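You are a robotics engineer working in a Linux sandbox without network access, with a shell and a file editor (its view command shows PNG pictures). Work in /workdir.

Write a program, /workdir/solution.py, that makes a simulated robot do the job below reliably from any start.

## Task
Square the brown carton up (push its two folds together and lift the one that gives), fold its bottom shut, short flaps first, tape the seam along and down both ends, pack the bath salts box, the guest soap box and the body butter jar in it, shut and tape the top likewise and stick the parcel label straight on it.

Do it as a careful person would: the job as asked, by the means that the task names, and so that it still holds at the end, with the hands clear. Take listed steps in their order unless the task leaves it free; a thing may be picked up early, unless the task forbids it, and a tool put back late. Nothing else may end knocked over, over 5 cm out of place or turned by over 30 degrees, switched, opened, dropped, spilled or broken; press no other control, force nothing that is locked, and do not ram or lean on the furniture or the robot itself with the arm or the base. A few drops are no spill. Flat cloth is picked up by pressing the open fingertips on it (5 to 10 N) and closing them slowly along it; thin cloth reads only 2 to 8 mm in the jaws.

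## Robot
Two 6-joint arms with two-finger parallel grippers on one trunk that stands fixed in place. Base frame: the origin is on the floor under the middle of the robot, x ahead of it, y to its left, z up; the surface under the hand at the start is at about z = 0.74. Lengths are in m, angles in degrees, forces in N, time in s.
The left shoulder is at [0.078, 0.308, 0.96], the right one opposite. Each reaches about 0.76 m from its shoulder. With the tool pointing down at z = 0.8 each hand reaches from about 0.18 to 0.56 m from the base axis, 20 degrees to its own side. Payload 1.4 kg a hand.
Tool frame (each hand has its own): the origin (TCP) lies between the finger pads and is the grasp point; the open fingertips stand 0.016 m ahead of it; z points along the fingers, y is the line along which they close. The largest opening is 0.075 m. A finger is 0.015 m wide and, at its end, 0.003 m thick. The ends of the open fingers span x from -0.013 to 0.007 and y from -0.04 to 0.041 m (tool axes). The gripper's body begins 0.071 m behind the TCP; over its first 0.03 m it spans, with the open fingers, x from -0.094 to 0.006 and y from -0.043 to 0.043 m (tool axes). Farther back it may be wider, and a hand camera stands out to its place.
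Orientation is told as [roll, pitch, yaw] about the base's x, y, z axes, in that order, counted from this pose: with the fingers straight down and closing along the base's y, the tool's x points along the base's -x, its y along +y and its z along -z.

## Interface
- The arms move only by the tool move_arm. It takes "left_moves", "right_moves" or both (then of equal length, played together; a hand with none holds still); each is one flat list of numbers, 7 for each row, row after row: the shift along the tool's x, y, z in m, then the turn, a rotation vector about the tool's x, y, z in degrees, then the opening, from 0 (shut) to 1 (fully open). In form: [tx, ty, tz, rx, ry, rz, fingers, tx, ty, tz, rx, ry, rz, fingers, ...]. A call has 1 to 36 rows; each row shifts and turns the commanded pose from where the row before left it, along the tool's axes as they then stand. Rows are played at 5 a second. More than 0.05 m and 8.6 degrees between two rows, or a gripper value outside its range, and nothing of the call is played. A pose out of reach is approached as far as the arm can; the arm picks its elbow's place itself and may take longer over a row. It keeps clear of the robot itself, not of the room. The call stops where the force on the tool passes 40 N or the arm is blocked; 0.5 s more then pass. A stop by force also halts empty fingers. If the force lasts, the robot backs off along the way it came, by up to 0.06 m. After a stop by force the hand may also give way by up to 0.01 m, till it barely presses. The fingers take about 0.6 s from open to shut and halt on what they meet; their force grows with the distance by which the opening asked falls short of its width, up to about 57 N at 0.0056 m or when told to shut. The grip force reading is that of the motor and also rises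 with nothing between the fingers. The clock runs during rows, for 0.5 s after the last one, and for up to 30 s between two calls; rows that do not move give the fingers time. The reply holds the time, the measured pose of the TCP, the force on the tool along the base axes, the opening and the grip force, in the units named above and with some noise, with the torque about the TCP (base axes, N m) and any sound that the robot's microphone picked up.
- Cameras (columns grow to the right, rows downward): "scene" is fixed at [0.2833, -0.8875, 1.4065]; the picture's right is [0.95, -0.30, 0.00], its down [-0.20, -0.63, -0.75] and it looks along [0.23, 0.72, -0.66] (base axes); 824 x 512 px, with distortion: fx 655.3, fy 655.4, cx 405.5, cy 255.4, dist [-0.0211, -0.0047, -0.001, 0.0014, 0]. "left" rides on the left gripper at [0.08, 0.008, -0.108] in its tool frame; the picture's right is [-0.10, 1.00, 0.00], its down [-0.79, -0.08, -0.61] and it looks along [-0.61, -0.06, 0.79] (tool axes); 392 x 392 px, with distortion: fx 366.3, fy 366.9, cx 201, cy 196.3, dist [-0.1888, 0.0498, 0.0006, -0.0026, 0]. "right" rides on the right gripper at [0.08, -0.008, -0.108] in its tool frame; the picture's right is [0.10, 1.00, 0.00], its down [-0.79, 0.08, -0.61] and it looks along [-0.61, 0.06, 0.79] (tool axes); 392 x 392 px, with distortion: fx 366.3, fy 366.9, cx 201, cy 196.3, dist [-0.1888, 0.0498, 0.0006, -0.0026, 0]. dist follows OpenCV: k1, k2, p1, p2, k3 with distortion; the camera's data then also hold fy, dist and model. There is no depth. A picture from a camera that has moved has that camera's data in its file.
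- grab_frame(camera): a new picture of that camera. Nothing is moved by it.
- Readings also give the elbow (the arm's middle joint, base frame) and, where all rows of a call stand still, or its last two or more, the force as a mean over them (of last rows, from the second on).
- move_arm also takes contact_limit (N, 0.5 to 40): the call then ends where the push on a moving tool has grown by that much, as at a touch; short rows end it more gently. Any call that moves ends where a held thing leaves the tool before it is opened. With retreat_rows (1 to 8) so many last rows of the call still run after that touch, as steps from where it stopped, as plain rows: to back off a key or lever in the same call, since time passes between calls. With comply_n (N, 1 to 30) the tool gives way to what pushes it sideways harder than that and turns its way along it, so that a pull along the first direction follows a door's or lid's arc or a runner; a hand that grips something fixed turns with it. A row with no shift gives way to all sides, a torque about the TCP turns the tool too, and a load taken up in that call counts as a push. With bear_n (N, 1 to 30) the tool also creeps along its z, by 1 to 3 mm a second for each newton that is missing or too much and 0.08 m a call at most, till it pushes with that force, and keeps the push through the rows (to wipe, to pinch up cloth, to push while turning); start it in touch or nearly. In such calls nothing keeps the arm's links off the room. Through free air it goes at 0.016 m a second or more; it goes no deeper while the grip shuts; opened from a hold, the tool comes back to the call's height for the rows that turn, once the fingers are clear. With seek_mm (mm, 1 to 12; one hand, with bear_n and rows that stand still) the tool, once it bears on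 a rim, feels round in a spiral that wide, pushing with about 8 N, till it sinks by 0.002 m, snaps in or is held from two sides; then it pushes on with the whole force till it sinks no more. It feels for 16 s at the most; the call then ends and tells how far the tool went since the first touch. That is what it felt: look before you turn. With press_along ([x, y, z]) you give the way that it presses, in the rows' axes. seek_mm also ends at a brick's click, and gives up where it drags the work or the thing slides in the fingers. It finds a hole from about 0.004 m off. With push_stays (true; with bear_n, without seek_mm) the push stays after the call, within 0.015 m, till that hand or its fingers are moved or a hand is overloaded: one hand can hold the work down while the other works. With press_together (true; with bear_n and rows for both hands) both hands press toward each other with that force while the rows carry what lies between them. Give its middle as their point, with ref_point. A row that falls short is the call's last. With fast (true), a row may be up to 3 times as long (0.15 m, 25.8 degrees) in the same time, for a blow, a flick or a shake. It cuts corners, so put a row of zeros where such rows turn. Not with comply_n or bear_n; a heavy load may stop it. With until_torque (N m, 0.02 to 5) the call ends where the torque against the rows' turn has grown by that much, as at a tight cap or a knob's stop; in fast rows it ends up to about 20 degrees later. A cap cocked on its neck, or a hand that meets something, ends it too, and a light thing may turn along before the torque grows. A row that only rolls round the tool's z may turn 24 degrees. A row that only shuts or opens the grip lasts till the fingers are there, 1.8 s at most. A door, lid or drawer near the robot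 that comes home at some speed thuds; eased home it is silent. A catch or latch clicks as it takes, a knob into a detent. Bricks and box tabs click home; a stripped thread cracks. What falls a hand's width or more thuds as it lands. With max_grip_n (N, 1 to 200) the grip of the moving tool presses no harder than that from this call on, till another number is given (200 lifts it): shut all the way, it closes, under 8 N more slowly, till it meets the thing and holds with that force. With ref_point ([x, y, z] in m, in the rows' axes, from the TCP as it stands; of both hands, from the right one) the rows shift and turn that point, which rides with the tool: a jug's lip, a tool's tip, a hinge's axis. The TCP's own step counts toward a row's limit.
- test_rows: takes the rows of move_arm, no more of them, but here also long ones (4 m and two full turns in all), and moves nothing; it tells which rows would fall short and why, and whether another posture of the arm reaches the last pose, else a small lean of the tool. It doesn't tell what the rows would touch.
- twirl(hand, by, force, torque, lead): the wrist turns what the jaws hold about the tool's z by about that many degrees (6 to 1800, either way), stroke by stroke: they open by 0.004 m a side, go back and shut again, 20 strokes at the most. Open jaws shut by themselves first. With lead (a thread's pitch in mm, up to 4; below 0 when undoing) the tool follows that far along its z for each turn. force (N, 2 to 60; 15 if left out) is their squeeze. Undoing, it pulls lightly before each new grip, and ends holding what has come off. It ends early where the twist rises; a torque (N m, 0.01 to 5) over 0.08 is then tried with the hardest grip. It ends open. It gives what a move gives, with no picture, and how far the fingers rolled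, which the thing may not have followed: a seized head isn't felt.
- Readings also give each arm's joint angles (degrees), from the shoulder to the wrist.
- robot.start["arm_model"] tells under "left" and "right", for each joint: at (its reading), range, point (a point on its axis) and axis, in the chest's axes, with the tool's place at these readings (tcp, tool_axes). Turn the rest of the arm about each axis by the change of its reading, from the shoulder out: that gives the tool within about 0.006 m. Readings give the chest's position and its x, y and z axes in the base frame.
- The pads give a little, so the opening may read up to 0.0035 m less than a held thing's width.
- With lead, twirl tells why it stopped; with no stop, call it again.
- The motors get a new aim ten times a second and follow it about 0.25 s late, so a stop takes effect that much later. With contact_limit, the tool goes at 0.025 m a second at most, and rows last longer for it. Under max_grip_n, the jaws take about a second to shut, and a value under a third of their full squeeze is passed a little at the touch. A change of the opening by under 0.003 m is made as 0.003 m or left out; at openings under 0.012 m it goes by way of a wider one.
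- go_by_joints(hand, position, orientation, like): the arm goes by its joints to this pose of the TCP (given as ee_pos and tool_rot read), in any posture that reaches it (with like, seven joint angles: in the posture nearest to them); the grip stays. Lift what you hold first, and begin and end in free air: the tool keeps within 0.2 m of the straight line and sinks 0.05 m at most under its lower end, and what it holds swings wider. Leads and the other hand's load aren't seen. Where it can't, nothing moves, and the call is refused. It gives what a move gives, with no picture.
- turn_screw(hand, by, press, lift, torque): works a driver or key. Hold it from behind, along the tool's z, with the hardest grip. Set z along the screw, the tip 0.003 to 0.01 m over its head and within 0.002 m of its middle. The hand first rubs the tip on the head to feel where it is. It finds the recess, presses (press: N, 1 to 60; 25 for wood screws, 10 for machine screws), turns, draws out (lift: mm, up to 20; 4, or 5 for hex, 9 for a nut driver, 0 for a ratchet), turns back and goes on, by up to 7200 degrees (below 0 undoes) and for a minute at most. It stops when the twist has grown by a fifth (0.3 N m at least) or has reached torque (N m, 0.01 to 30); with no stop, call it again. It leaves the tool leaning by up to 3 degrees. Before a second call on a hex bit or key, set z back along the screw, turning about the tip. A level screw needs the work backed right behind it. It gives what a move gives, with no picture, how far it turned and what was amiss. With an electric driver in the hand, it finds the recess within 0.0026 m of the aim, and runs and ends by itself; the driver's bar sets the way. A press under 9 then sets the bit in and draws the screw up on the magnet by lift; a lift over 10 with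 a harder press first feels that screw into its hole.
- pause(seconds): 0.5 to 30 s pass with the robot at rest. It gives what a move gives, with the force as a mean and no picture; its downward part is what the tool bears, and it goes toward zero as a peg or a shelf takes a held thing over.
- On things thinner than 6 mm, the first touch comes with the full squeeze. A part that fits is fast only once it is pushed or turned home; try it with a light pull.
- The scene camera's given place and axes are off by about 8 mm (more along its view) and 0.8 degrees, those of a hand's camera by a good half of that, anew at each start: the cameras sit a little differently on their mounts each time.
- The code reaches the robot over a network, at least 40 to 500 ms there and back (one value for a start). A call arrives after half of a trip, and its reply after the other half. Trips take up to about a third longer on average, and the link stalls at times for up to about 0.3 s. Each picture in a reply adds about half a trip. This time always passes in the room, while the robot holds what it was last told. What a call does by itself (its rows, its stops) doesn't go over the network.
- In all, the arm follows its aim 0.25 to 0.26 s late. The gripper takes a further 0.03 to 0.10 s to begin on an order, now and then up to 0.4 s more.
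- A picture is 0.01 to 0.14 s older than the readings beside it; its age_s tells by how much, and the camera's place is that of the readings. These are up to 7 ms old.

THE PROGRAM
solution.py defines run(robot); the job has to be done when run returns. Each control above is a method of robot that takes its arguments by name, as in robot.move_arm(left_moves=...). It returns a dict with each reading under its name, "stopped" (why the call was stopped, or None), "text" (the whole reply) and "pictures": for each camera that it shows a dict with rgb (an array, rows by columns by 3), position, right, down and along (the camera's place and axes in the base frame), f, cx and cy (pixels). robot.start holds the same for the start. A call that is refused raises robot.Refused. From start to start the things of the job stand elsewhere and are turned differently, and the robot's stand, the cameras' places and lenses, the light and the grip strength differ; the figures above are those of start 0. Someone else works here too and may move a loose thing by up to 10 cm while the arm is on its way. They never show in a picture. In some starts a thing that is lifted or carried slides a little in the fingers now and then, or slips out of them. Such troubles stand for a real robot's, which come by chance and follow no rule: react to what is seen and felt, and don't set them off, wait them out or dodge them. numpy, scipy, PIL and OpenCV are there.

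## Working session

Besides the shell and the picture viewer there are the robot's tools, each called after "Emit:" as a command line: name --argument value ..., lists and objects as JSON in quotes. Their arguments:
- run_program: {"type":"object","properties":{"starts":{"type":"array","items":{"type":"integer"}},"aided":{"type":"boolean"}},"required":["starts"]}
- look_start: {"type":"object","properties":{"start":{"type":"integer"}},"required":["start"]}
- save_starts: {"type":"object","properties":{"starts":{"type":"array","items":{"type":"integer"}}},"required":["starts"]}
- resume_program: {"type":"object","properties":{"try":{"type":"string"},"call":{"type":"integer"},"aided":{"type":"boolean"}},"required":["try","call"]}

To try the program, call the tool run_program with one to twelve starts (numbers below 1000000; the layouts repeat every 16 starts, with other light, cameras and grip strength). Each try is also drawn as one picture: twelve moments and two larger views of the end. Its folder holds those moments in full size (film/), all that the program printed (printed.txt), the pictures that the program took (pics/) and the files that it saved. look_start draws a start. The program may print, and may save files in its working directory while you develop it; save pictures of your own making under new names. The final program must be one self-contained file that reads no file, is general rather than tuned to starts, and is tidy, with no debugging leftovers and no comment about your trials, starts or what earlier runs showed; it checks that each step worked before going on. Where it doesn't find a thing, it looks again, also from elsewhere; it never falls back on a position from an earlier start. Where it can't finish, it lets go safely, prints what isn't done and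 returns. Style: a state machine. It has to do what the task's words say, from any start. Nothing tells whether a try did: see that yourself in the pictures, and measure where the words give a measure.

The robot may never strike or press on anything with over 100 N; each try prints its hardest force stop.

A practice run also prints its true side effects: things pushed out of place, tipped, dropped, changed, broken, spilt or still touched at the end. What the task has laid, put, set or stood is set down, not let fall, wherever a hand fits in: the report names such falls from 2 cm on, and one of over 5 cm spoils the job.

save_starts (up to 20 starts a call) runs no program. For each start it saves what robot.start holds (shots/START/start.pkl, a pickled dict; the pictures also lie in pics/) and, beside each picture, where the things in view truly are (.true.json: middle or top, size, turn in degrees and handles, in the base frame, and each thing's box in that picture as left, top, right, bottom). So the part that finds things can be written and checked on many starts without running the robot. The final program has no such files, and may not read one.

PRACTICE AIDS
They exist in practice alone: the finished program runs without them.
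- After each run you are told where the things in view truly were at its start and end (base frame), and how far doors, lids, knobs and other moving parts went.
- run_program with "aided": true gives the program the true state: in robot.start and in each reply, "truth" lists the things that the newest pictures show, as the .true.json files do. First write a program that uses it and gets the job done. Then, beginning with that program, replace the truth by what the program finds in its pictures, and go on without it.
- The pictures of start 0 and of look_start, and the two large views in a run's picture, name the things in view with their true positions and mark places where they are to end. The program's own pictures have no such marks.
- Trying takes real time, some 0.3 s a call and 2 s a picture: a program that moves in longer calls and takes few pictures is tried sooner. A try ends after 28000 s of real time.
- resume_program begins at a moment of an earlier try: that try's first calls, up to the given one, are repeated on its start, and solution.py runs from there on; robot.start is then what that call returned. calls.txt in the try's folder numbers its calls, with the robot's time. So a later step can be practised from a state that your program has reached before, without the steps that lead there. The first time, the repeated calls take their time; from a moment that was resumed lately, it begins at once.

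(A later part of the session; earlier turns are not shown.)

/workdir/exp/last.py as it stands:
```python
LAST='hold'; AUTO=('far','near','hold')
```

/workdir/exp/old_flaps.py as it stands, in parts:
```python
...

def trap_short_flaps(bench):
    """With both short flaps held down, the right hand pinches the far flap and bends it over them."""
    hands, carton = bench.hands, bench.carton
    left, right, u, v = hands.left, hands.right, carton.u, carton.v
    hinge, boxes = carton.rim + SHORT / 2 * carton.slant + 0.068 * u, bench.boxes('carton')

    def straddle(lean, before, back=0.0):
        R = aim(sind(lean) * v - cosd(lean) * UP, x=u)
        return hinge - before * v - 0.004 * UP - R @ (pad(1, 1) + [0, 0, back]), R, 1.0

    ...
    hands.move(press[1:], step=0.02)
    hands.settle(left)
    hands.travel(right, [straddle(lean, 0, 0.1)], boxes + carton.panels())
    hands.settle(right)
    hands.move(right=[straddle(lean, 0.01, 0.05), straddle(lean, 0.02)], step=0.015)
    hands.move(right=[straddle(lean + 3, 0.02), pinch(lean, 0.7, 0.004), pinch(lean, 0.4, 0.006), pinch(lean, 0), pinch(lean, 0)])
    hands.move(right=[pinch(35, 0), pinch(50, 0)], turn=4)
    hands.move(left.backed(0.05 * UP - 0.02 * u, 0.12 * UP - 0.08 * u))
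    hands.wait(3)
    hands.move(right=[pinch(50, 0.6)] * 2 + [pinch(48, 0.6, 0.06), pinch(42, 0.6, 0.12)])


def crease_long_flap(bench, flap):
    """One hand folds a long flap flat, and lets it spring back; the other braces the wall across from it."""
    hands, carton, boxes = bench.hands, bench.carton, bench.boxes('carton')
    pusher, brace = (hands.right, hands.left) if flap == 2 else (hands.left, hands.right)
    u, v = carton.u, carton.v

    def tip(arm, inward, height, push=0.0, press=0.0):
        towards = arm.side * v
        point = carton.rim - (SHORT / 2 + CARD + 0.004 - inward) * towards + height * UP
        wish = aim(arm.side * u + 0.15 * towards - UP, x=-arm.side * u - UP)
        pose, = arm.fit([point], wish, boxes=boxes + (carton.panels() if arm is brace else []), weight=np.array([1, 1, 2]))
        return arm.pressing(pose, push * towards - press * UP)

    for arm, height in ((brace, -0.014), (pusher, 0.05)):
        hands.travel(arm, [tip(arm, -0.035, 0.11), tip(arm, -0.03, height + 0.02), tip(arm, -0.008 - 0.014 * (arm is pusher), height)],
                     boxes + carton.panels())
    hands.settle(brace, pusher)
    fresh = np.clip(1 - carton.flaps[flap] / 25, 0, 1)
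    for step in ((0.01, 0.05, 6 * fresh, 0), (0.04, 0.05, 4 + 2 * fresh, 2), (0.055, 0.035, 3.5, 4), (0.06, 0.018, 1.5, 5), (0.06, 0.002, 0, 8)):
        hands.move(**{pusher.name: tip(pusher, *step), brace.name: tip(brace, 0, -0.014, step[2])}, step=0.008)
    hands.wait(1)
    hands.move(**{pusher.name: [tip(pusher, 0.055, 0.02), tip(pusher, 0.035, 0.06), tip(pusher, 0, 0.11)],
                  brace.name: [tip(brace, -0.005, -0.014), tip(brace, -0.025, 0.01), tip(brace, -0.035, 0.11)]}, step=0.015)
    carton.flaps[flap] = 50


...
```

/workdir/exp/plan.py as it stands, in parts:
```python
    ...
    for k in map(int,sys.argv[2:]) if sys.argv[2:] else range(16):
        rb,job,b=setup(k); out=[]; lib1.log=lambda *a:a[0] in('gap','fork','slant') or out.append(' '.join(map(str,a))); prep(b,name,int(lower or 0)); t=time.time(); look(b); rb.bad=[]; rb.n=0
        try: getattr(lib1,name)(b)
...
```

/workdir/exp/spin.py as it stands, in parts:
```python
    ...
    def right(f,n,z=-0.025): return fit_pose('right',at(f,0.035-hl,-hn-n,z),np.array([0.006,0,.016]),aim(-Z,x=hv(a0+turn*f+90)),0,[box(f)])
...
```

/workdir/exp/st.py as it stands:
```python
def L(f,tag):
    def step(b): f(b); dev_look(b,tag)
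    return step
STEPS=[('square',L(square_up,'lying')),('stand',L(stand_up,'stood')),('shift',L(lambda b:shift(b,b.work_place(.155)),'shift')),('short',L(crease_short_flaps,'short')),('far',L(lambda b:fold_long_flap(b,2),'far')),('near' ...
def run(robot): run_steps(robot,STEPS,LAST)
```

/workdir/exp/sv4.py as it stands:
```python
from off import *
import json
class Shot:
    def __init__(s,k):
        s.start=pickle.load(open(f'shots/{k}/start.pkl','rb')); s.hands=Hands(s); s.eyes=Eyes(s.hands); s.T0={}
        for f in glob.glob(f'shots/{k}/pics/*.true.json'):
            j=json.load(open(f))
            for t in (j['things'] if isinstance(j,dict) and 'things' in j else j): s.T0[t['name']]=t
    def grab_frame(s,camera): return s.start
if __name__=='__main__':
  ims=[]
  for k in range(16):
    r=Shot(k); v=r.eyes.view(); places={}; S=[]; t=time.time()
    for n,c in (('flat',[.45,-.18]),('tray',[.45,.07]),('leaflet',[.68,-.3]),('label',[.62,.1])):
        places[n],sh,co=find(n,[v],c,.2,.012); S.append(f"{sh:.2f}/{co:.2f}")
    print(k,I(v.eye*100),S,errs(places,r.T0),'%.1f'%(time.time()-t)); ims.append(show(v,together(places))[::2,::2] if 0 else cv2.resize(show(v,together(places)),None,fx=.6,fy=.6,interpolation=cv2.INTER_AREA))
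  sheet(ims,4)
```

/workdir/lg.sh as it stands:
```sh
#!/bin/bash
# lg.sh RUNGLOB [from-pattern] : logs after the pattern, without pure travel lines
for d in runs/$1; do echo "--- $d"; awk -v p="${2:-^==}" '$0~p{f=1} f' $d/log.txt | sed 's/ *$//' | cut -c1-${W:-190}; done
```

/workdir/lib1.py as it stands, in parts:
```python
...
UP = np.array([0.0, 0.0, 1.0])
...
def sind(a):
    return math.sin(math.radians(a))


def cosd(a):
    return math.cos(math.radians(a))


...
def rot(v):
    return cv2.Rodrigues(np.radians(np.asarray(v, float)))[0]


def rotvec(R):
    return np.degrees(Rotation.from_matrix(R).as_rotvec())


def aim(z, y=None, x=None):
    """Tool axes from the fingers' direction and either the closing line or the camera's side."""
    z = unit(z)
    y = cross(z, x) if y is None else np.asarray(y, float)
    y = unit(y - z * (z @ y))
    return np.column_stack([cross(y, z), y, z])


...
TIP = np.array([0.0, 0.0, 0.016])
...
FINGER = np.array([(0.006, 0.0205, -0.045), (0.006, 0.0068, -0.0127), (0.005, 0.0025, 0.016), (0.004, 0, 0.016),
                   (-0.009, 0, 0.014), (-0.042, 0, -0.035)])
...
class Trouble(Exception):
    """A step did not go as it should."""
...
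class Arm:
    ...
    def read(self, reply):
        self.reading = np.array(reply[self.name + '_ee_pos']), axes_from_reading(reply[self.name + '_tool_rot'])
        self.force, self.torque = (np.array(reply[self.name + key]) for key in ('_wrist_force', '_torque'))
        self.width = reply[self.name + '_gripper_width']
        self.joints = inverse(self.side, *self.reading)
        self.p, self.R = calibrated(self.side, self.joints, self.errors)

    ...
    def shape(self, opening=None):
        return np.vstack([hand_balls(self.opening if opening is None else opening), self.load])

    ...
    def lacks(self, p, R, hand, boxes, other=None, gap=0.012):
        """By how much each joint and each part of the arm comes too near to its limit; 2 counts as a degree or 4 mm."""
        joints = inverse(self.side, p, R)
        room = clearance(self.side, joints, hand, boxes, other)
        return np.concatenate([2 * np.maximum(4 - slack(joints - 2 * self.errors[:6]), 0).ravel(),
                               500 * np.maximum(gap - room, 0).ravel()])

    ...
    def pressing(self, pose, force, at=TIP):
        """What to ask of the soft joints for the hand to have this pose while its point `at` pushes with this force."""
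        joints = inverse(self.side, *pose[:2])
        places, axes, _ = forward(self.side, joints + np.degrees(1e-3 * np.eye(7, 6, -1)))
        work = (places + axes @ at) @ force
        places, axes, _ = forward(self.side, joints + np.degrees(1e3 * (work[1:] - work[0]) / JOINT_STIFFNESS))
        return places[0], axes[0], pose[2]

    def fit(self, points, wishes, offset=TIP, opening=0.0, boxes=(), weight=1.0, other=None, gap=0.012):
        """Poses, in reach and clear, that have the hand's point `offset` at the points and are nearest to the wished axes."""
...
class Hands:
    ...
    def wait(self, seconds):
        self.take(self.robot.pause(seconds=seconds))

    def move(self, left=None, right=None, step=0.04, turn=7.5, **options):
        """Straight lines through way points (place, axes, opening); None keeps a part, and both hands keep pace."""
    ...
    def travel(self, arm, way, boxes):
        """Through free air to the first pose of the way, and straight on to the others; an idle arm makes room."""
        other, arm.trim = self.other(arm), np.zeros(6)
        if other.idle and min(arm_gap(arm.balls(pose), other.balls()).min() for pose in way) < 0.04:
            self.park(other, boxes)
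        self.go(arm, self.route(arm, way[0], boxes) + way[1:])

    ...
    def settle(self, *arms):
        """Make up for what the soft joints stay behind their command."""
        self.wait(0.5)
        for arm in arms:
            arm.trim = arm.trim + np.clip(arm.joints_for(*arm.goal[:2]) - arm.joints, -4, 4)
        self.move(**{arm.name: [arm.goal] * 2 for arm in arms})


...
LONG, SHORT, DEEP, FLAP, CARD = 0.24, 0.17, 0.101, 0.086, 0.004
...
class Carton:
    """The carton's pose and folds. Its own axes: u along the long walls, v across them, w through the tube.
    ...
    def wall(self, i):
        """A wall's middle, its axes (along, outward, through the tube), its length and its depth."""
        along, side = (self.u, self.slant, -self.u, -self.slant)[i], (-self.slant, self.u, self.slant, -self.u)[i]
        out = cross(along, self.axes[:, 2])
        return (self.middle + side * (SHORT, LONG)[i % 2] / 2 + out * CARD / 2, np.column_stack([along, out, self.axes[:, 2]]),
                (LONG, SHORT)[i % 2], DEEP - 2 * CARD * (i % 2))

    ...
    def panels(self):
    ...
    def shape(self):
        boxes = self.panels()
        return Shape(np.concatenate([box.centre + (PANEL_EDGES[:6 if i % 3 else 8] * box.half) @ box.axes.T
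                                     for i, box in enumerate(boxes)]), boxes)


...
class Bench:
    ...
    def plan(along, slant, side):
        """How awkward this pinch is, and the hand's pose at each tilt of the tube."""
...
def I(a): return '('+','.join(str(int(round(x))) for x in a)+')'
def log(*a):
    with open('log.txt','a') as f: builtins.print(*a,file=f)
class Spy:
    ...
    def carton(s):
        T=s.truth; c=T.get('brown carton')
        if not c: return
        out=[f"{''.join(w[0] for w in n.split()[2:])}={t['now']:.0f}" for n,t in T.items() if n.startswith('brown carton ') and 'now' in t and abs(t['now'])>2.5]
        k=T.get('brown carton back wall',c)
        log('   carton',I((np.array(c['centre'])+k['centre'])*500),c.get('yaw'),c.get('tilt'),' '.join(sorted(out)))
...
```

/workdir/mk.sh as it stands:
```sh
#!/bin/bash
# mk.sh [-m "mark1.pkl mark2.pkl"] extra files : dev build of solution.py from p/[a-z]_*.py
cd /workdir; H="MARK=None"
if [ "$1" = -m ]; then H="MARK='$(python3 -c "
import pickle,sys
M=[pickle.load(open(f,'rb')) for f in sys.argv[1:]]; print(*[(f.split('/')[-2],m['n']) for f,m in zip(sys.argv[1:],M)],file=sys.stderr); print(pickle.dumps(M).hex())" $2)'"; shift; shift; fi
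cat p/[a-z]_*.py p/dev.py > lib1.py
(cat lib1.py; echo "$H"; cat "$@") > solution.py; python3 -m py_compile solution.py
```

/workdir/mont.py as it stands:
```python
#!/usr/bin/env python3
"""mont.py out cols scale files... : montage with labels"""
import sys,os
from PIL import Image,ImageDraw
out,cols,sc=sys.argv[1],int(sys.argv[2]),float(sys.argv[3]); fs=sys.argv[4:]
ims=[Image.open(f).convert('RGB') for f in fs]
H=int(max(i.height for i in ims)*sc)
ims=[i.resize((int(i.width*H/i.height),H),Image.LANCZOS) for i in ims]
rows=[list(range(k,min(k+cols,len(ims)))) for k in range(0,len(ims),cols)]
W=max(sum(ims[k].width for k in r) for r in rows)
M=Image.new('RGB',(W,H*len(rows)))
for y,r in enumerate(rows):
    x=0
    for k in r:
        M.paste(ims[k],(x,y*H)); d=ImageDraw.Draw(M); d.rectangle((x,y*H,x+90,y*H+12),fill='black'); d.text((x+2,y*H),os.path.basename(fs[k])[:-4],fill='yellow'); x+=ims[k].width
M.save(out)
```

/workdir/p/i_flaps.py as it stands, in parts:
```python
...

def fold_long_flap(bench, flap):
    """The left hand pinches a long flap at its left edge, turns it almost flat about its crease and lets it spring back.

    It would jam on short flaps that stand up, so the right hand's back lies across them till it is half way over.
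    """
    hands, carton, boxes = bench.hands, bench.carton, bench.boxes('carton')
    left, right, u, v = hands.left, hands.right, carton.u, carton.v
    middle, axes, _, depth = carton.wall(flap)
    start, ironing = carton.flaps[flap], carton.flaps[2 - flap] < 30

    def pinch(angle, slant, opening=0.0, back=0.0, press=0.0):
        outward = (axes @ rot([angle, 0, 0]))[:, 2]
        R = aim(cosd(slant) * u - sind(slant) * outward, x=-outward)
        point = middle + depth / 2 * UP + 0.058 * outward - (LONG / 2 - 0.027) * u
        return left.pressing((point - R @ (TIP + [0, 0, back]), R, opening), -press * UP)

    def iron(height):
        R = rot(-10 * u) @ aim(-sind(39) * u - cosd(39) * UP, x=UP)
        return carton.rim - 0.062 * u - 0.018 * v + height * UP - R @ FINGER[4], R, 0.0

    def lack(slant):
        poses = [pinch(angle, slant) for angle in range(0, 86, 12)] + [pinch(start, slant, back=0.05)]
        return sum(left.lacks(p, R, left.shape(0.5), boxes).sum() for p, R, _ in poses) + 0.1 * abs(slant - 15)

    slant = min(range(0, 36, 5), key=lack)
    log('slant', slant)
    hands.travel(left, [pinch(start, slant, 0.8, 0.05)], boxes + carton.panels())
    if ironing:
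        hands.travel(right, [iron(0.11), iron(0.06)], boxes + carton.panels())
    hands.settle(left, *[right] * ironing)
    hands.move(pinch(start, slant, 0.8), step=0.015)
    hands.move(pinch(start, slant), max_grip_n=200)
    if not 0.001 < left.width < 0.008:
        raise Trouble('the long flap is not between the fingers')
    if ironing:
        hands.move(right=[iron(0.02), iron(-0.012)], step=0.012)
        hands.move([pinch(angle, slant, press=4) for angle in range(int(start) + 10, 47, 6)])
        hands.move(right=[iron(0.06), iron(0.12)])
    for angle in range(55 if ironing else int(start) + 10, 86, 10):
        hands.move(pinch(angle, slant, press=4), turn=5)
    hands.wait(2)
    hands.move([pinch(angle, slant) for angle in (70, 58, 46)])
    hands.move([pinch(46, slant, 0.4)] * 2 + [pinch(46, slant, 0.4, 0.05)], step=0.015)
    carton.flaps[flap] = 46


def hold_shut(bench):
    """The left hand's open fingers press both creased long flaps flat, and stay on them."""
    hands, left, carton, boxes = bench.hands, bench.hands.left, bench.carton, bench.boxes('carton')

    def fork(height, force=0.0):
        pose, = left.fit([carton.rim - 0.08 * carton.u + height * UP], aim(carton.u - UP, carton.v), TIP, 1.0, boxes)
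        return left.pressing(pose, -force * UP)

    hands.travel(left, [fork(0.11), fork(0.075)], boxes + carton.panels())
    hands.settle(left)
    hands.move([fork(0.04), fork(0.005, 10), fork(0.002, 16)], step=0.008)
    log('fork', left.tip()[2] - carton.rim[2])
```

```bash
cd /workdir && sed -i 's/carton.flaps\[flap\], carton.flaps\[2 - flap\] < 30/carton.flaps[flap], bool(carton.flaps[2 - flap] < 30)/' p/i_flaps.py && ./mk.sh -m "runs/089_start5/mark_short.pkl" exp/st.py exp/last.py && time python3 exp/plan.py far,near,far:90,near:90,hold_shut,hold_shut:90 2>&1 | tail -40
```

```text
/workdir/lib1.py:407: UserWarning: Gimbal lock detected. Setting third angle to zero since it is not possible to uniquely determine all angles.
  reply = self.take(self.robot.move_arm(**moves, **options))
/workdir/lib1.py:376: UserWarning: Gimbal lock detected. Setting third angle to zero since it is not possible to uniquely determine all angles.
  self.take(self.robot.pause(seconds=seconds))
far
  0 #2rslack3-8 #8rslack3-10 #9rslack3-10 #10rslack3-10 #11rslack3-10 #12rslack3-10 #13rslack3-10 #14rslack3-10 1s
  1 #2rslack3-9 #8rslack3-12 #9rslack3-12 #10rslack3-12 #11rslack3-12 #12rslack3-12 #13rslack3-12 #14rslack3-12 1s
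  2 #2rslack3-3 #8rslack3-6 #9rslack3-6 #10rslack3-6 #11rslack3-6 #12rslack3-6 #13rslack3-6 #14rslack3-6 1s
  3 #2rslack3-2 #8rslack3-5 #9rslack3-5 #10rslack3-5 #11rslack3-5 #12rslack3-5 #13rslack3-5 #14rslack3-5 1s
  5 #2rslack3-3 #8rslack3-6 #9rslack3-6 #10rslack3-6 #11rslack3-6 #12rslack3-6 #13rslack3-6 #14rslack3-6 1s
  6 #2rslack3-1 #8rslack3-4 #9rslack3-4 #10rslack3-4 #11rslack3-4 #12rslack3-4 #13rslack3-4 #14rslack3-4 2s
  7 #2rslack3-3 #8rslack3-5 #9rslack3-5 #10rslack3-5 #11rslack3-5 #12rslack3-5 #13rslack3-5 #14rslack3-5 1s
  8 #2rslack3-5 #8rslack3-8 #9rslack3-8 #10rslack3-8 #11rslack3-8 #12rslack3-8 #13rslack3-8 #14rslack3-8 0s
  9 #2rslack3-13 #3rslack3-1 #4rslack3-1 #5rslack3-1 #8rslack3-16 #9rslack3-16 #10rslack3-16 #11rslack3-16 #12rslack3-16 #13rslack3-16 #14rslack3-16 1s
  11 #2rslack3-4 #8rslack3-7 #9rslack3-7 #10rslack3-7 #11rslack3-7 #12rslack3-7 #13rslack3-7 #14rslack3-7 1s
  12 #2rslack3-13 #3rslack3-1 #4rslack3-1 #5rslack3-1 #8rslack3-16 #9rslack3-16 #10rslack3-16 #11rslack3-16 #12rslack3-16 #13rslack3-16 #14rslack3-16 1s
  13 #2rslack3-23 #3rslack3-8 #4rslack3-8 #5rslack3-8 #6rslack3-6 #8rslack3-27 #9rslack3-27 #10rslack3-27 #11rslack3-27 #12rslack3-27 #13rslack3-27 #14rslack3-27 1s
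  14 #2rslack3-9 #8rslack3-12 #9rslack3-12 #10rslack3-12 #11rslack3-12 #12rslack3-12 #13rslack3-12 #14rslack3-12 1s
  15 #2rslack3-9 #8rslack3-12 #9rslack3-12 #10rslack3-12 #11rslack3-12 #12rslack3-12 #13rslack3-12 #14rslack3-12 1s
near
far:90
  6 #7lroom-3 #8lroom-3 #9lroom-5 #10lroom-7 #11lroom-9 #12lroom-10 1s
  13 #2rslack3-1 #8rslack3-3 #9rslack3-3 #10rslack3-3 #11rslack3-3 #12rslack3-3 #13rslack3-3 #14rslack3-3 0s
near:90
hold_shut
hold_shut:90('089_start5', 179)

real	1m8.919s
user	1m7.556s
sys	0m1.399s
```

```bash
cd /workdir && python3 - <<'E'
s=open('p/i_flaps.py').read()
a=s.index('    def iron(height):'); b=s.index('    def lack(slant)')
s=s[:a]+'''    def iron(*heights):
        R = rot(-20 * UP) @ rot(-8 * u) @ aim(-sind(39) * u - cosd(39) * UP, x=UP)
        return right.fit([carton.rim - 0.06 * u + 0.008 * v + height * UP for height in heights], R, FINGER[4], boxes=boxes)

'''+s[b:]
s=s.replace("[iron(0.11), iron(0.06)]","iron(0.11, 0.06)").replace("[iron(0.02), iron(-0.012)]","iron(0.02, -0.012)").replace("[iron(0.06), iron(0.12)]","iron(0.06, 0.12)")
s=s.replace("    log('slant', slant)\n","    log('slant', slant)\n    log('iron', I(rotvec(iron(-0.012)[0][1] @ (rot(-20 * UP) @ rot(-8 * u) @ aim(-sind(39) * u - cosd(39) * UP, x=UP)).T)))\n")
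open('p/i_flaps.py','w').write(s)
E
./mk.sh -m "runs/089_start5/mark_short.pkl" exp/st.py exp/last.py && time python3 exp/plan.py far,far:90 0 5 6 9 12 13 2>&1 | tail -40
```

```text
far
  0 iron (1,0,5) 1s
  5 iron (1,0,10) 1s
  6 iron (1,0,9) 2s
  9 iron (0,0,0) 1s
  12 iron (0,0,0) 1s
  13 iron (0,0,0) 1s
far:90
  0 iron (1,0,5) 0s
  5 iron (1,0,10) 0s
  6 #7lroom-3 #8lroom-3 #9lroom-5 #10lroom-7 #11lroom-9 #12lroom-10 iron (1,0,9) 2s
  9 iron (0,0,0) 0s
  12 iron (0,0,0) 2s
  13 iron (0,0,0) 0s('089_start5', 179)

real	0m13.059s
user	0m12.669s
sys	0m0.352s
```

Emit:
resume_program --try "089_start5" --call 179 --aided true

```text
start 5: the program ran to its end; ended at 325 s after 47 calls; force stops 0; side effects: none; picture: runs/090_start5/film.png
truly, at the start (base frame, m): brown carton middle [0.511, -0.173, 0.742], turned -94.0 degrees; bath salts box middle [0.54, 0.1, 0.763], turned -90.0 degrees; brown carton inside top [0.466, -0.17, 0.828], turned -94.0 degrees; guest soap box middle [0.445, 0.142, 0.759], turned -90.0 degrees; body butter jar middle [0.445, 0.045, 0.764], turned -90.0 degrees; parcel label middle [0.684, 0.07, 0.815], turned -90.0 degrees; brown carton left bottom flap middle [0.424, -0.132, 0.749], turned to 0.0 degrees (shut 90.0, open 0.0); brown carton front bottom flap middle [0.417, -0.166, 0.742], turned to 0.0 degrees (shut 90.0, open 0.0); brown carton back bottom flap middle [0.406, -0.336, 0.752], turned to 0.0 degrees (shut 90.0, open 0.0); brown carton left wall middle [0.513, -0.138, 0.749], turned to 2.0 degrees (shut 90.0, open 0.0); brown carton right bottom flap middle [0.408, -0.371, 0.745], turned to -0.0 degrees (shut 90.0, open 0.0); brown carton back wall middle [0.5, -0.342, 0.752], turned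 to 178.0 degrees (shut 90.0, open 0.0); brown carton right wall middle [0.497, -0.377, 0.745], turned to 2.0 degrees (shut 90.0, open 0.0); brown carton left top flap middle [0.603, -0.144, 0.749], turned to 0.0 degrees (shut 90.0, open 0.0); brown carton front top flap middle [0.605, -0.179, 0.742], turned to 0.0 degrees (shut 90.0, open 0.0); toiletries tray middle [0.49, 0.1, 0.745], turned -90.0 degrees
truly, at the end (base frame, m): brown carton middle [0.571, -0.133, 0.745], turned -98.0 degrees; bath salts box middle [0.54, 0.1, 0.763], turned -90.0 degrees; body butter jar middle [0.445, 0.045, 0.764], turned -90.0 degrees; parcel label middle [0.684, 0.07, 0.815], turned -90.0 degrees; brown carton right bottom flap middle [0.494, -0.212, 0.835], turned to 58.8 degrees (shut 90.0, open 0.0); brown carton back bottom flap middle [0.485, -0.129, 0.925], turned to -3.4 degrees (shut 90.0, open 0.0); brown carton right wall middle [0.557, -0.258, 0.83], turned to 87.9 degrees (shut 90.0, open 0.0); brown carton back wall middle [0.577, -0.142, 0.918], turned to 92.1 degrees (shut 90.0, open 0.0); brown carton right top flap middle [0.646, -0.271, 0.827], turned to -0.2 degrees (shut 90.0, open 0.0); blue tape gun middle [0.541, -0.57, 0.769], turned 0.0 degrees; brown carton front bottom flap middle [0.479, -0.12, 0.75], turned to 1.0 degrees (shut 90.0, open 0.0); brown carton back top flap middle [0.67, -0.155, 0.914], turned to 0.9 degrees (shut 90.0, open 0.0); brown carton left bottom flap middle [0.518, -0.043, 0.834], turned to 58.1 degrees (shut 90.0, open 0.0)
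truly, parts that move: brown carton left bottom flap turns from 90 (shut) to 0 (open) degrees: 0 at the start, 0 to 106 on the way, 58.1 at the end; brown carton front bottom flap turns from 90 (shut) to 0 (open) degrees: 0 at the start, -1.5 to 1 on the way, 1 at the end; brown carton back bottom flap turns from 90 (shut) to 0 (open) degrees: 0 at the start, -24.9 to 37.3 on the way, -3.4 at the end; brown carton left wall turns from 90 (shut) to 0 (open) degrees: 2 at the start, 2 to 89.1 on the way, 87.9 at the end; brown carton right bottom flap turns from 90 (shut) to 0 (open) degrees: -0 at the start, -0 to 107.4 on the way, 58.8 at the end; brown carton back wall turns from 90 (shut) to 0 (open) degrees: 178 at the start, 90.9 to 178 on the way, 92.1 at the end; brown carton right wall turns from 90 (shut) to 0 (open) degrees: 2 at the start, 2 to 89.1 on the way, 87.9 at the end; brown carton left top flap turns from 90 (shut) to 0 (open) degrees: 0 at the start, 0 to 2.6 on the way, 1.4 at the end
```

```bash
cd /workdir && ./lg.sh "090*" | head -70; ls runs/090_start5/pics | head -50
```

```text
--- runs/090_start5
== far
slant 15
iron (1,0,10)
#182 L(552,-10,990)e(-2,2,-8)f(6,-1,-2)w60 legs(468,-151,-89,87)(-1,60,-1,59) t90 z876
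#184 R(473,-86,991)e(-3,-3,0)f(0,0,2)w0 legs(468,-151,-89,87)(-1,60,-1,59) t90 z876
#187 L(554,-13,997)e(0,0,-1)f(12,-2,1)w60 R(476,-82,988)e(-1,0,-3)f(4,-1,0)w0 legs(468,-151,-89,87)(-1,60,-1,59) t90 z876
#189 L(550,-61,991)e(-4,0,5)f(-9,4,-1)w60 legs(468,-151,-89,87)(-1,60,-1,59) t90 z876
#191 L(553,-62,993)e(-1,-2,8)f(-11,3,0)w2 legs(464,-150,-90,88)(-1,60,0,59) t90 z878
#193 R(475,-80,926)e(-2,3,7)f(-2,-1,7)w0 legs(465,-150,-90,88)(-1,101,0,96) t90 z877
#195 L(515,-61,978)e(7,-3,27)f(4,3,13)w4 legs(470,-149,-87,88)(-1,103,37,98) t90 z877 the right forearm leant on something, up to 5 N
#197 R(484,-83,1048)e(6,-1,-3)f(0,0,-2)w0 up(594,-153,-89,86)(-23,-1,1,2) t14 z852
#199 L(499,-66,966)e(-2,-8,24)f(-1,1,4)w3 lie(575,-149,-91,87)(-1,-1,-24,58) t8 z840
#201 L(492,-67,950)e(-4,-8,18)f(0,0,4)w3 lie(582,-149,-91,87)(-1,-1,-20,58) t5 z834
#203 L(489,-67,939)e(-5,-8,17)f(-1,0,4)w3 lie(585,-149,-91,87)(-1,-1,-12,58) t4 z832
#205 L(487,-67,926)e(-5,-6,15)f(-2,0,5)w3 lie(588,-149,-91,86)(-2,-1,-4,58) t3 z832
#208 L(520,-65,988)e(8,-4,20)f(0,-1,-2)w2 up(598,-152,-89,81)(-21,-1,1,2) t15 z853
#210 L(504,-16,981)e(3,-3,4)f(6,-4,-3)w30 up(591,-128,-99,73)(-4,-1,1,1) t11 z850
#213 R(428,-56,1064)e(-2,1,1)f(6,2,4)w75 lie(572,-122,-97,88)(1,-1,-3,58) t2 z832
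#215 R(367,-379,1008)e(3,2,-1)f(6,0,2)w75 lie(572,-122,-97,88)(1,-1,-3,58) t2 z832
#217 L(516,68,1053)e(-1,-4,-2)f(1,0,-4)w75 lie(572,-122,-97,88)(1,-1,-3,58) t2 z832
LOOK far lie(572,-122,-97,88)(1,59,-3,58)
MARK far 221
== near
slant 35
iron (2,0,20)
#223 L(526,237,1444)e(0,-1,1)f(0,0,2)w60 lie(572,-122,-97,88)(1,59,-3,58) t2 z832
#225 L(571,204,1374)e(70,174,566)f(0,0,3)w60 lie(572,-122,-97,88)(1,59,-3,58) t2 z832 left hand out of reach, approached as far as the arm can: row 4 (row 4: joint 4 at its end (1 is at the 
TROUBLE near a pose was out of reach
MARK trouble 225
214_left.json
214_left.png
217_scene.json
217_scene.png
219_scene.json
219_scene.png
222_scene.json
222_scene.png
224_scene.json
224_scene.png
226_scene.json
226_scene.png
228_scene.json
228_scene.png
230_scene.json
230_scene.png
232_scene.json
232_scene.png
234_scene.json
234_scene.png
236_scene.json
236_scene.png
238_scene.json
238_scene.png
240_scene.json
240_scene.png
243_scene.json
243_scene.png
245_scene.json
245_scene.png
248_scene.json
248_scene.png
250_scene.json
250_scene.png
252_scene.json
252_scene.png
254_scene.json
254_scene.png
255_right.json
255_right.png
256_left.json
256_left.png
258_scene.json
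258_scene.png
260_scene.json
260_scene.png
261_scene.json
261_scene.png
```

```bash
cd /workdir && ./mont.py v/a.png 2 0.8 runs/090_start5/pics/{230,232,234,236}_scene.png
```

```text
(no output)
```

View /workdir/v/a.png

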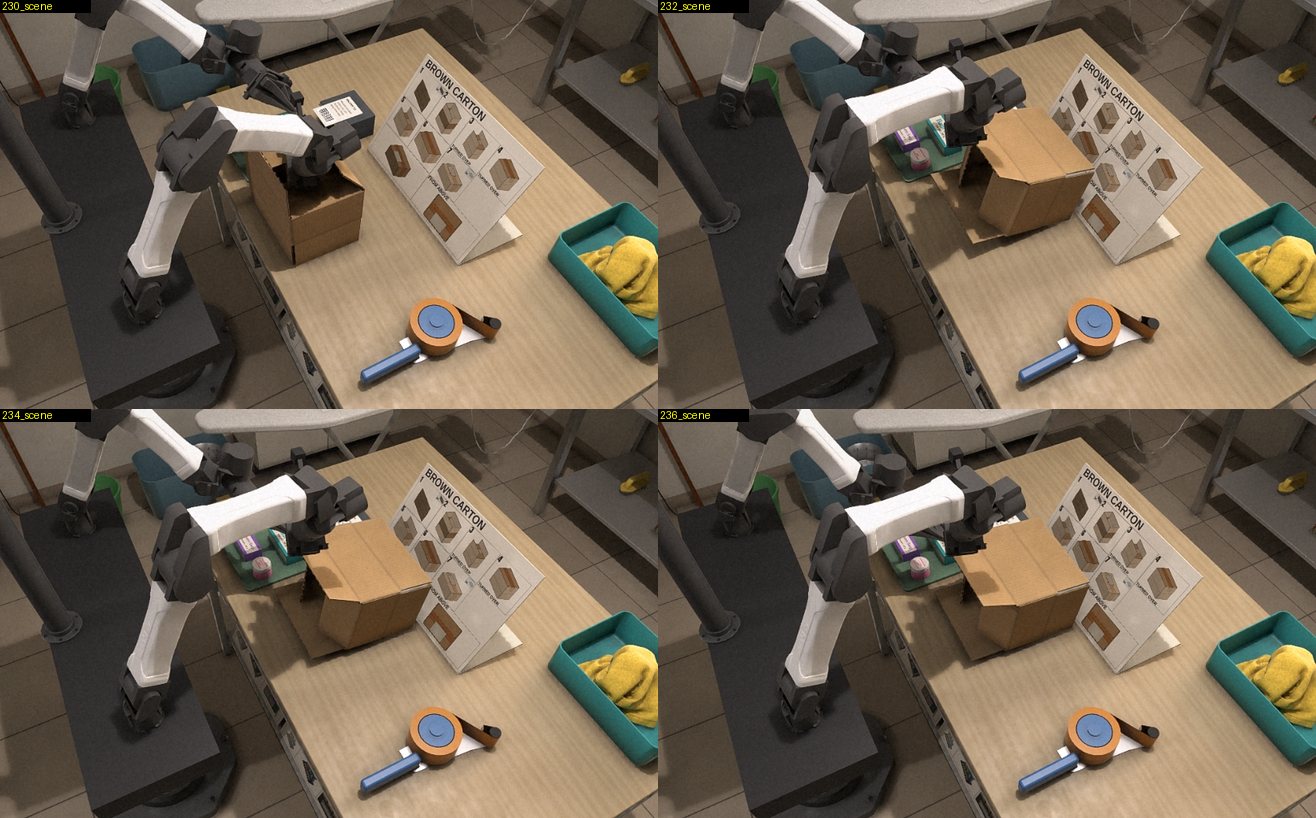

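```bash
cd /workdir && python3 - <<'E'
s=open('p/i_flaps.py').read(); old=open('exp/old_flaps.py').read()
a=s.index('def fold_long_flap'); b=s.index('def hold_shut')
trap=old[old.index('def trap_short_flaps'):old.index('def crease_long_flap')]
trap=trap[:trap.index("    hands.wait(3)")].replace('def trap_short_flaps','def fold_far_flap').replace('''"""With both short flaps held down, the right hand pinches the far flap and bends it over them."""''','''"""With both short flaps held down, on which it would jam, the right hand bends the far flap over them; the left goes on."""''')
trap+='''    bench.carton = Carton(*(carton.place + right.p - right.goal[0])[:2], carton.yaw, carton.skew, (0, 88, 50, 88), carton.lower)
    turn_flat(bench, 2, release=[pinch(50, 0.6)] * 2 + [pinch(48, 0.6, 0.06), pinch(42, 0.6, 0.12)])


def turn_flat(bench, flap, release=None):
    """The left hand pinches a long flap at its left edge, turns it almost flat about its crease and lets it spring back."""
    hands, left, carton, boxes = bench.hands, bench.hands.left, bench.carton, bench.boxes('carton')
    (middle, axes, _, depth), start = carton.wall(flap), carton.flaps[flap]

    def pinch(angle, slant, opening=0.0, back=0.0, press=0.0):
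        outward = (axes @ rot([angle, 0, 0]))[:, 2]
        R = aim(cosd(slant) * carton.u - sind(slant) * outward, x=-outward)
        point = middle + depth / 2 * UP + 0.058 * outward - (LONG / 2 - 0.027) * carton.u
        return left.pressing((point - R @ (TIP + [0, 0, back]), R, opening), -press * UP)

    def lack(slant):
        poses = [pinch(angle, slant) for angle in np.linspace(start, 85, 7)] + [pinch(start, slant, back=0.05)]
        return sum(left.lacks(p, R, left.shape(0.5), boxes).sum() for p, R, _ in poses) + 0.1 * abs(slant - 15)

    slant, opening = min(range(0, 36, 5), key=lack), 0.5 if release else 0.8
    log('slant', slant)
    hands.travel(left, [pinch(start, slant, opening, 0.05)], boxes + carton.panels())
    hands.settle(left)
    hands.move(pinch(start, slant, opening), step=0.015)
    hands.move(pinch(start, slant), max_grip_n=200)
    if not 0.001 < left.width < 0.008:
        raise Trouble('the long flap is not between the fingers')
    hands.move(pinch(start, slant, press=5))
    if release:
        hands.move(right=release)
    for angle in np.linspace(start, 86, 2 + int(86 - start) // 12)[1:]:
        hands.move(pinch(angle, slant, press=5), turn=5)
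    hands.wait(2)
    hands.move([pinch(angle, slant, press=(angle - 46) / 6) for angle in (70, 58, 46)])
    hands.move([pinch(46, slant, 0.4)] * 2 + [pinch(46, slant, 0.4, 0.05)], step=0.015)
    carton.flaps[flap] = 46


'''
open('p/i_flaps.py','w').write(s[:a]+trap+s[b:])
s=open('exp/st.py').read()
s=s.replace("lambda b:fold_long_flap(b,2)","fold_far_flap").replace("fold_long_flap(b,0)","turn_flat(b,0)")
open('exp/st.py','w').write(s)
s=open('exp/plan.py').read()
s=s.replace("lambda b:fold_long_flap(b,2)","fold_far_flap").replace("fold_long_flap(b,0)","turn_flat(b,0)").replace("'slant')","'slant','lean')")
open('exp/plan.py','w').write(s)
E
./mk.sh -m "runs/089_start5/mark_short.pkl" exp/st.py exp/last.py && time python3 exp/plan.py far,far:90 0 5 6 9 10 13 2>&1 | tail -40
```

```text
far
far:90
  0 #20lroom-5 2s
  5 #19lroom-1 2s
  6 #14lroom-7 #15lroom-7 #16lroom-9 #17lroom-11 #18lroom-13 #19lroom-15 #20lroom-11 2s
  13 #19lroom-5 2s('089_start5', 179)

real	0m37.192s
user	0m36.337s
sys	0m0.968s
```

Emit:
resume_program --try "089_start5" --call 179 --aided true

```text
start 5: the program ran to its end; ended at 390 s after 106 calls; force stops 0; side effects: pc carton back bottom is still touched; pc carton front bottom is still touched; picture: runs/091_start5/film.png
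truly, at the start (base frame, m): brown carton middle [0.511, -0.173, 0.742], turned -94.0 degrees; bath salts box middle [0.54, 0.1, 0.763], turned -90.0 degrees; brown carton inside top [0.466, -0.17, 0.828], turned -94.0 degrees; guest soap box middle [0.445, 0.142, 0.759], turned -90.0 degrees; body butter jar middle [0.445, 0.045, 0.764], turned -90.0 degrees; parcel label middle [0.684, 0.07, 0.815], turned -90.0 degrees; brown carton left bottom flap middle [0.424, -0.132, 0.749], turned to 0.0 degrees (shut 90.0, open 0.0); brown carton front bottom flap middle [0.417, -0.166, 0.742], turned to 0.0 degrees (shut 90.0, open 0.0); brown carton back bottom flap middle [0.406, -0.336, 0.752], turned to 0.0 degrees (shut 90.0, open 0.0); brown carton left wall middle [0.513, -0.138, 0.749], turned to 2.0 degrees (shut 90.0, open 0.0); brown carton right bottom flap middle [0.408, -0.371, 0.745], turned to -0.0 degrees (shut 90.0, open 0.0); brown carton back wall middle [0.5, -0.342, 0.752], turned to 178.0 degrees (shut 90.0, open 0.0); brown carton right wall middle [0.497, -0.377, 0.745], turned to 2.0 degrees (shut 90.0, open 0.0); brown carton left top flap middle [0.603, -0.144, 0.749], turned to 0.0 degrees (shut 90.0, open 0.0); brown carton front top flap middle [0.605, -0.179, 0.742], turned to 0.0 degrees (shut 90.0, open 0.0); toiletries tray middle [0.49, 0.1, 0.745], turned -90.0 degrees
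truly, at the end (base frame, m): brown carton middle [0.396, -0.168, 0.876], turned -91.0 degrees; brown carton inside top [0.482, -0.169, 0.921], turned -91.0 degrees; parcel label middle [0.684, 0.07, 0.815], turned -90.0 degrees; brown carton left bottom flap middle [0.483, -0.09, 0.923], turned to 90.0 degrees (shut 90.0, open 0.0); brown carton left wall middle [0.484, -0.047, 0.876], turned to 89.9 degrees (shut 90.0, open 0.0); brown carton front bottom flap middle [0.439, -0.168, 0.927], turned to 90.3 degrees (shut 90.0, open 0.0); brown carton back bottom flap middle [0.526, -0.169, 0.927], turned to 90.3 degrees (shut 90.0, open 0.0); brown carton back wall middle [0.569, -0.17, 0.876], turned to 90.1 degrees (shut 90.0, open 0.0); brown carton left top flap middle [0.484, -0.048, 0.786], turned to 1.2 degrees (shut 90.0, open 0.0); brown carton right bottom flap middle [0.482, -0.248, 0.923], turned to 90.0 degrees (shut 90.0, open 0.0); brown carton front top flap middle [0.396, -0.168, 0.783], turned to 0.3 degrees (shut 90.0, open 0.0); brown carton back top flap middle [0.568, -0.17, 0.783], turned to 1.8 degrees (shut 90.0, open 0.0); brown carton right wall middle [0.481, -0.291, 0.876], turned to 89.9 degrees (shut 90.0, open 0.0); brown carton right top flap middle [0.481, -0.292, 0.787], turned to -1.0 degrees (shut 90.0, open 0.0); toiletries tray middle [0.49, 0.1, 0.745], turned -90.0 degrees; label feeder middle [0.71, 0.07, 0.777], turned -90.0 degrees
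truly, parts that move: brown carton left bottom flap turns from 90 (shut) to 0 (open) degrees: 0 at the start, 0 to 93.3 on the way, 90 at the end; brown carton front bottom flap turns from 90 (shut) to 0 (open) degrees: 0 at the start, -1.7 to 90.3 on the way, 90.3 at the end; brown carton back bottom flap turns from 90 (shut) to 0 (open) degrees: 0 at the start, -1.4 to 90.3 on the way, 90.3 at the end; brown carton left wall turns from 90 (shut) to 0 (open) degrees: 2 at the start, 2 to 90 on the way, 89.9 at the end; brown carton right bottom flap turns from 90 (shut) to 0 (open) degrees: -0 at the start, -0 to 90.5 on the way, 90 at the end; brown carton back wall turns from 90 (shut) to 0 (open) degrees: 178 at the start, 90 to 178 on the way, 90.1 at the end; brown carton right wall turns from 90 (shut) to 0 (open) degrees: 2 at the start, 2 to 90 on the way, 89.9 at the end; brown carton left top flap turns from 90 (shut) to 0 (open) degrees: 0 at the start, 0 to 1.4 on the way, 1.2 at the end
```

```bash
cd /workdir && ./lg.sh "091*" | head -70
```

```text
--- runs/091_start5
== far
lean 20
#182 L(447,-48,1028)e(-4,3,1)f(-2,2,0)w0 legs(468,-151,-89,87)(-1,60,-1,59) t90 z876
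#184 L(448,-86,927)e(-4,0,4)f(0,1,4)w0 legs(469,-151,-90,88)(-2,60,-1,91) t90 z876
#187 L(453,-89,925)e(1,-3,2)f(-5,6,1)w0 legs(469,-151,-90,88)(-2,60,-1,93) t90 z876
#189 R(553,-221,1031)e(-2,0,1)f(-2,-2,0)w75 legs(469,-151,-90,88)(-2,60,-1,93) t90 z876
#192 R(557,-221,1032)e(1,0,2)f(-9,-2,-4)w75 legs(469,-151,-90,88)(-2,60,-1,93) t90 z876
#194 R(567,-221,939)e(-2,1,4)f(0,0,4)w75 legs(471,-151,-90,88)(-2,90,-1,93) t90 z876
#196 R(571,-219,933)e(12,3,11)f(-4,-1,7)w3 legs(485,-153,-89,89)(-1,86,21,93) t90 z876
#198 R(570,-218,931)e(7,3,7)f(3,1,4)w3 legs(486,-154,-89,90)(-1,88,50,93) t90 z876
#200 L(462,-12,1040)e(8,-2,-5)f(0,-1,-2)w0 legs(486,-154,-89,90)(-1,88,50,87) t90 z876
slant 15
#202 L(505,-8,972)e(-1,2,-1)f(-2,1,4)w38 legs(486,-154,-89,90)(-1,88,50,87) t90 z876
#205 L(504,-10,971)e(-1,0,-1)f(-6,2,1)w38 legs(486,-154,-89,90)(-1,88,50,87) t90 z876
#207 L(512,-59,964)e(-4,-1,0)f(-5,4,1)w38 legs(486,-154,-89,90)(-1,88,50,87) t90 z876
#209 L(518,-59,972)e(2,-1,7)f(1,0,2)w3 legs(486,-153,-88,89)(-1,88,51,87) t90 z876
#211 L(518,-59,969)e(7,-5,26)f(1,1,8)w3 legs(486,-153,-88,89)(-1,88,51,87) t90 z876
#213 R(499,-217,1017)e(11,6,10)f(-1,-1,-3)w45 legs(484,-154,-89,90)(-1,88,52,87) t90 z877
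#215 L(509,-59,959)e(4,-5,25)f(1,-1,7)w2 legs(482,-155,-89,89)(-1,88,61,88) t90 z877
#217 L(504,-60,950)e(2,-5,25)f(1,0,8)w2 legs(481,-154,-90,90)(-1,89,69,88) t90 z876
#219 L(501,-60,939)e(1,-4,24)f(2,0,6)w2 legs(481,-154,-90,90)(-1,89,77,89) t90 z876
#221 L(500,-59,930)e(0,-2,24)f(1,0,11)w2 legs(482,-154,-90,90)(-1,89,84,89) t90 z876
#224 L(523,-61,974)e(3,-3,6)f(0,0,0)w2 legs(487,-159,-89,89)(-1,88,50,87) t90 z876
#226 L(512,-12,977)e(3,-2,0)f(5,-3,-2)w30 legs(487,-157,-89,90)(-1,87,44,86) t90 z876
#229 R(431,-243,1155)e(4,2,1)f(1,-1,-2)w75 legs(487,-157,-89,90)(-1,87,44,86) t90 z876
#231 L(393,-39,1068)e(1,1,-1)f(4,-1,1)w75 legs(487,-157,-89,90)(-1,87,44,86) t90 z876
LOOK far legs(487,-157,-89,90)(-1,87,44,86)
MARK far 235
== near
slant 15
#237 L(394,-16,997)e(-2,2,-1)f(-1,0,3)w60 legs(487,-157,-89,90)(-1,87,44,86) t90 z876
#240 L(395,-17,997)e(0,0,-1)f(-4,1,-1)w60 legs(487,-157,-89,90)(-1,87,44,86) t90 z876
#242 L(393,-65,984)e(-4,1,-1)f(-5,4,0)w60 legs(487,-157,-89,90)(-1,87,44,86) t90 z876
#244 L(395,-66,985)e(-1,0,0)f(-3,3,0)w2 legs(481,-158,-89,89)(-1,87,44,86) t89 z877
#246 L(396,-66,984)e(3,-5,13)f(-3,4,3)w2 legs(482,-158,-90,90)(-2,87,44,86) t90 z876
#248 L(410,-66,982)e(4,-4,11)f(-5,2,4)w2 legs(485,-160,-89,89)(7,87,43,86) t90 z876
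#250 L(423,-66,979)e(5,-4,10)f(-6,3,5)w2 legs(489,-161,-89,90)(17,87,43,86) t90 z876
#252 L(432,-66,975)e(3,-4,9)f(-7,4,6)w2 legs(489,-161,-89,90)(28,87,43,86) t90 z876
#254 L(440,-65,968)e(1,-2,9)f(-7,1,6)w2 legs(488,-161,-89,90)(39,87,43,86) t90 z877
#256 L(446,-66,959)e(-1,-2,8)f(-6,2,6)w2 legs(486,-161,-89,90)(50,87,43,87) t90 z877
#258 L(452,-66,950)e(-1,-1,7)f(-4,-1,7)w2 legs(486,-161,-89,90)(61,88,43,88) t90 z877
#260 L(454,-65,939)e(-1,0,5)f(1,-1,6)w2 legs(484,-161,-90,90)(73,89,43,89) t90 z877
#262 L(456,-65,928)e(1,0,4)f(0,0,8)w2 legs(484,-160,-89,90)(83,89,43,89) t90 z877
#265 L(439,-66,966)e(0,-1,-1)f(7,-3,0)w2 legs(483,-160,-90,90)(46,87,43,87) t90 z877
#267 L(453,-18,975)e(5,-2,-1)f(-4,0,-2)w30 legs(483,-160,-90,90)(45,87,43,87) t90 z876
#270 R(449,-214,1132)e(1,1,0)f(-5,-3,-4)w75 legs(483,-160,-90,90)(45,87,43,87) t90 z876
#272 L(440,-33,1051)e(-4,1,-1)f(9,-1,0)w75 legs(483,-160,-90,90)(45,87,43,87) t90 z876
LOOK near legs(483,-160,-90,90)(45,87,43,87)
MARK near 276
== hold
#278 R(365,-385,1009)e(1,-3,1)f(-3,1,0)w75 legs(483,-160,-90,90)(45,87,43,87) t90 z876
#280 L(482,-80,1006)e(-1,0,4)f(-3,3,0)w75 legs(483,-160,-90,90)(45,87,43,87) t90 z876
#283 L(483,-81,1002)e(0,-1,0)f(-7,5,-3)w75 legs(483,-160,-90,90)(45,87,43,87) t90 z876
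#285 L(478,-77,925)e(9,-22,27)f(-6,3,18)w74 legs(484,-160,-90,90)(90,90,90,90) t90 z876
fork -0.0023694791923720704
MARK hold 285
```

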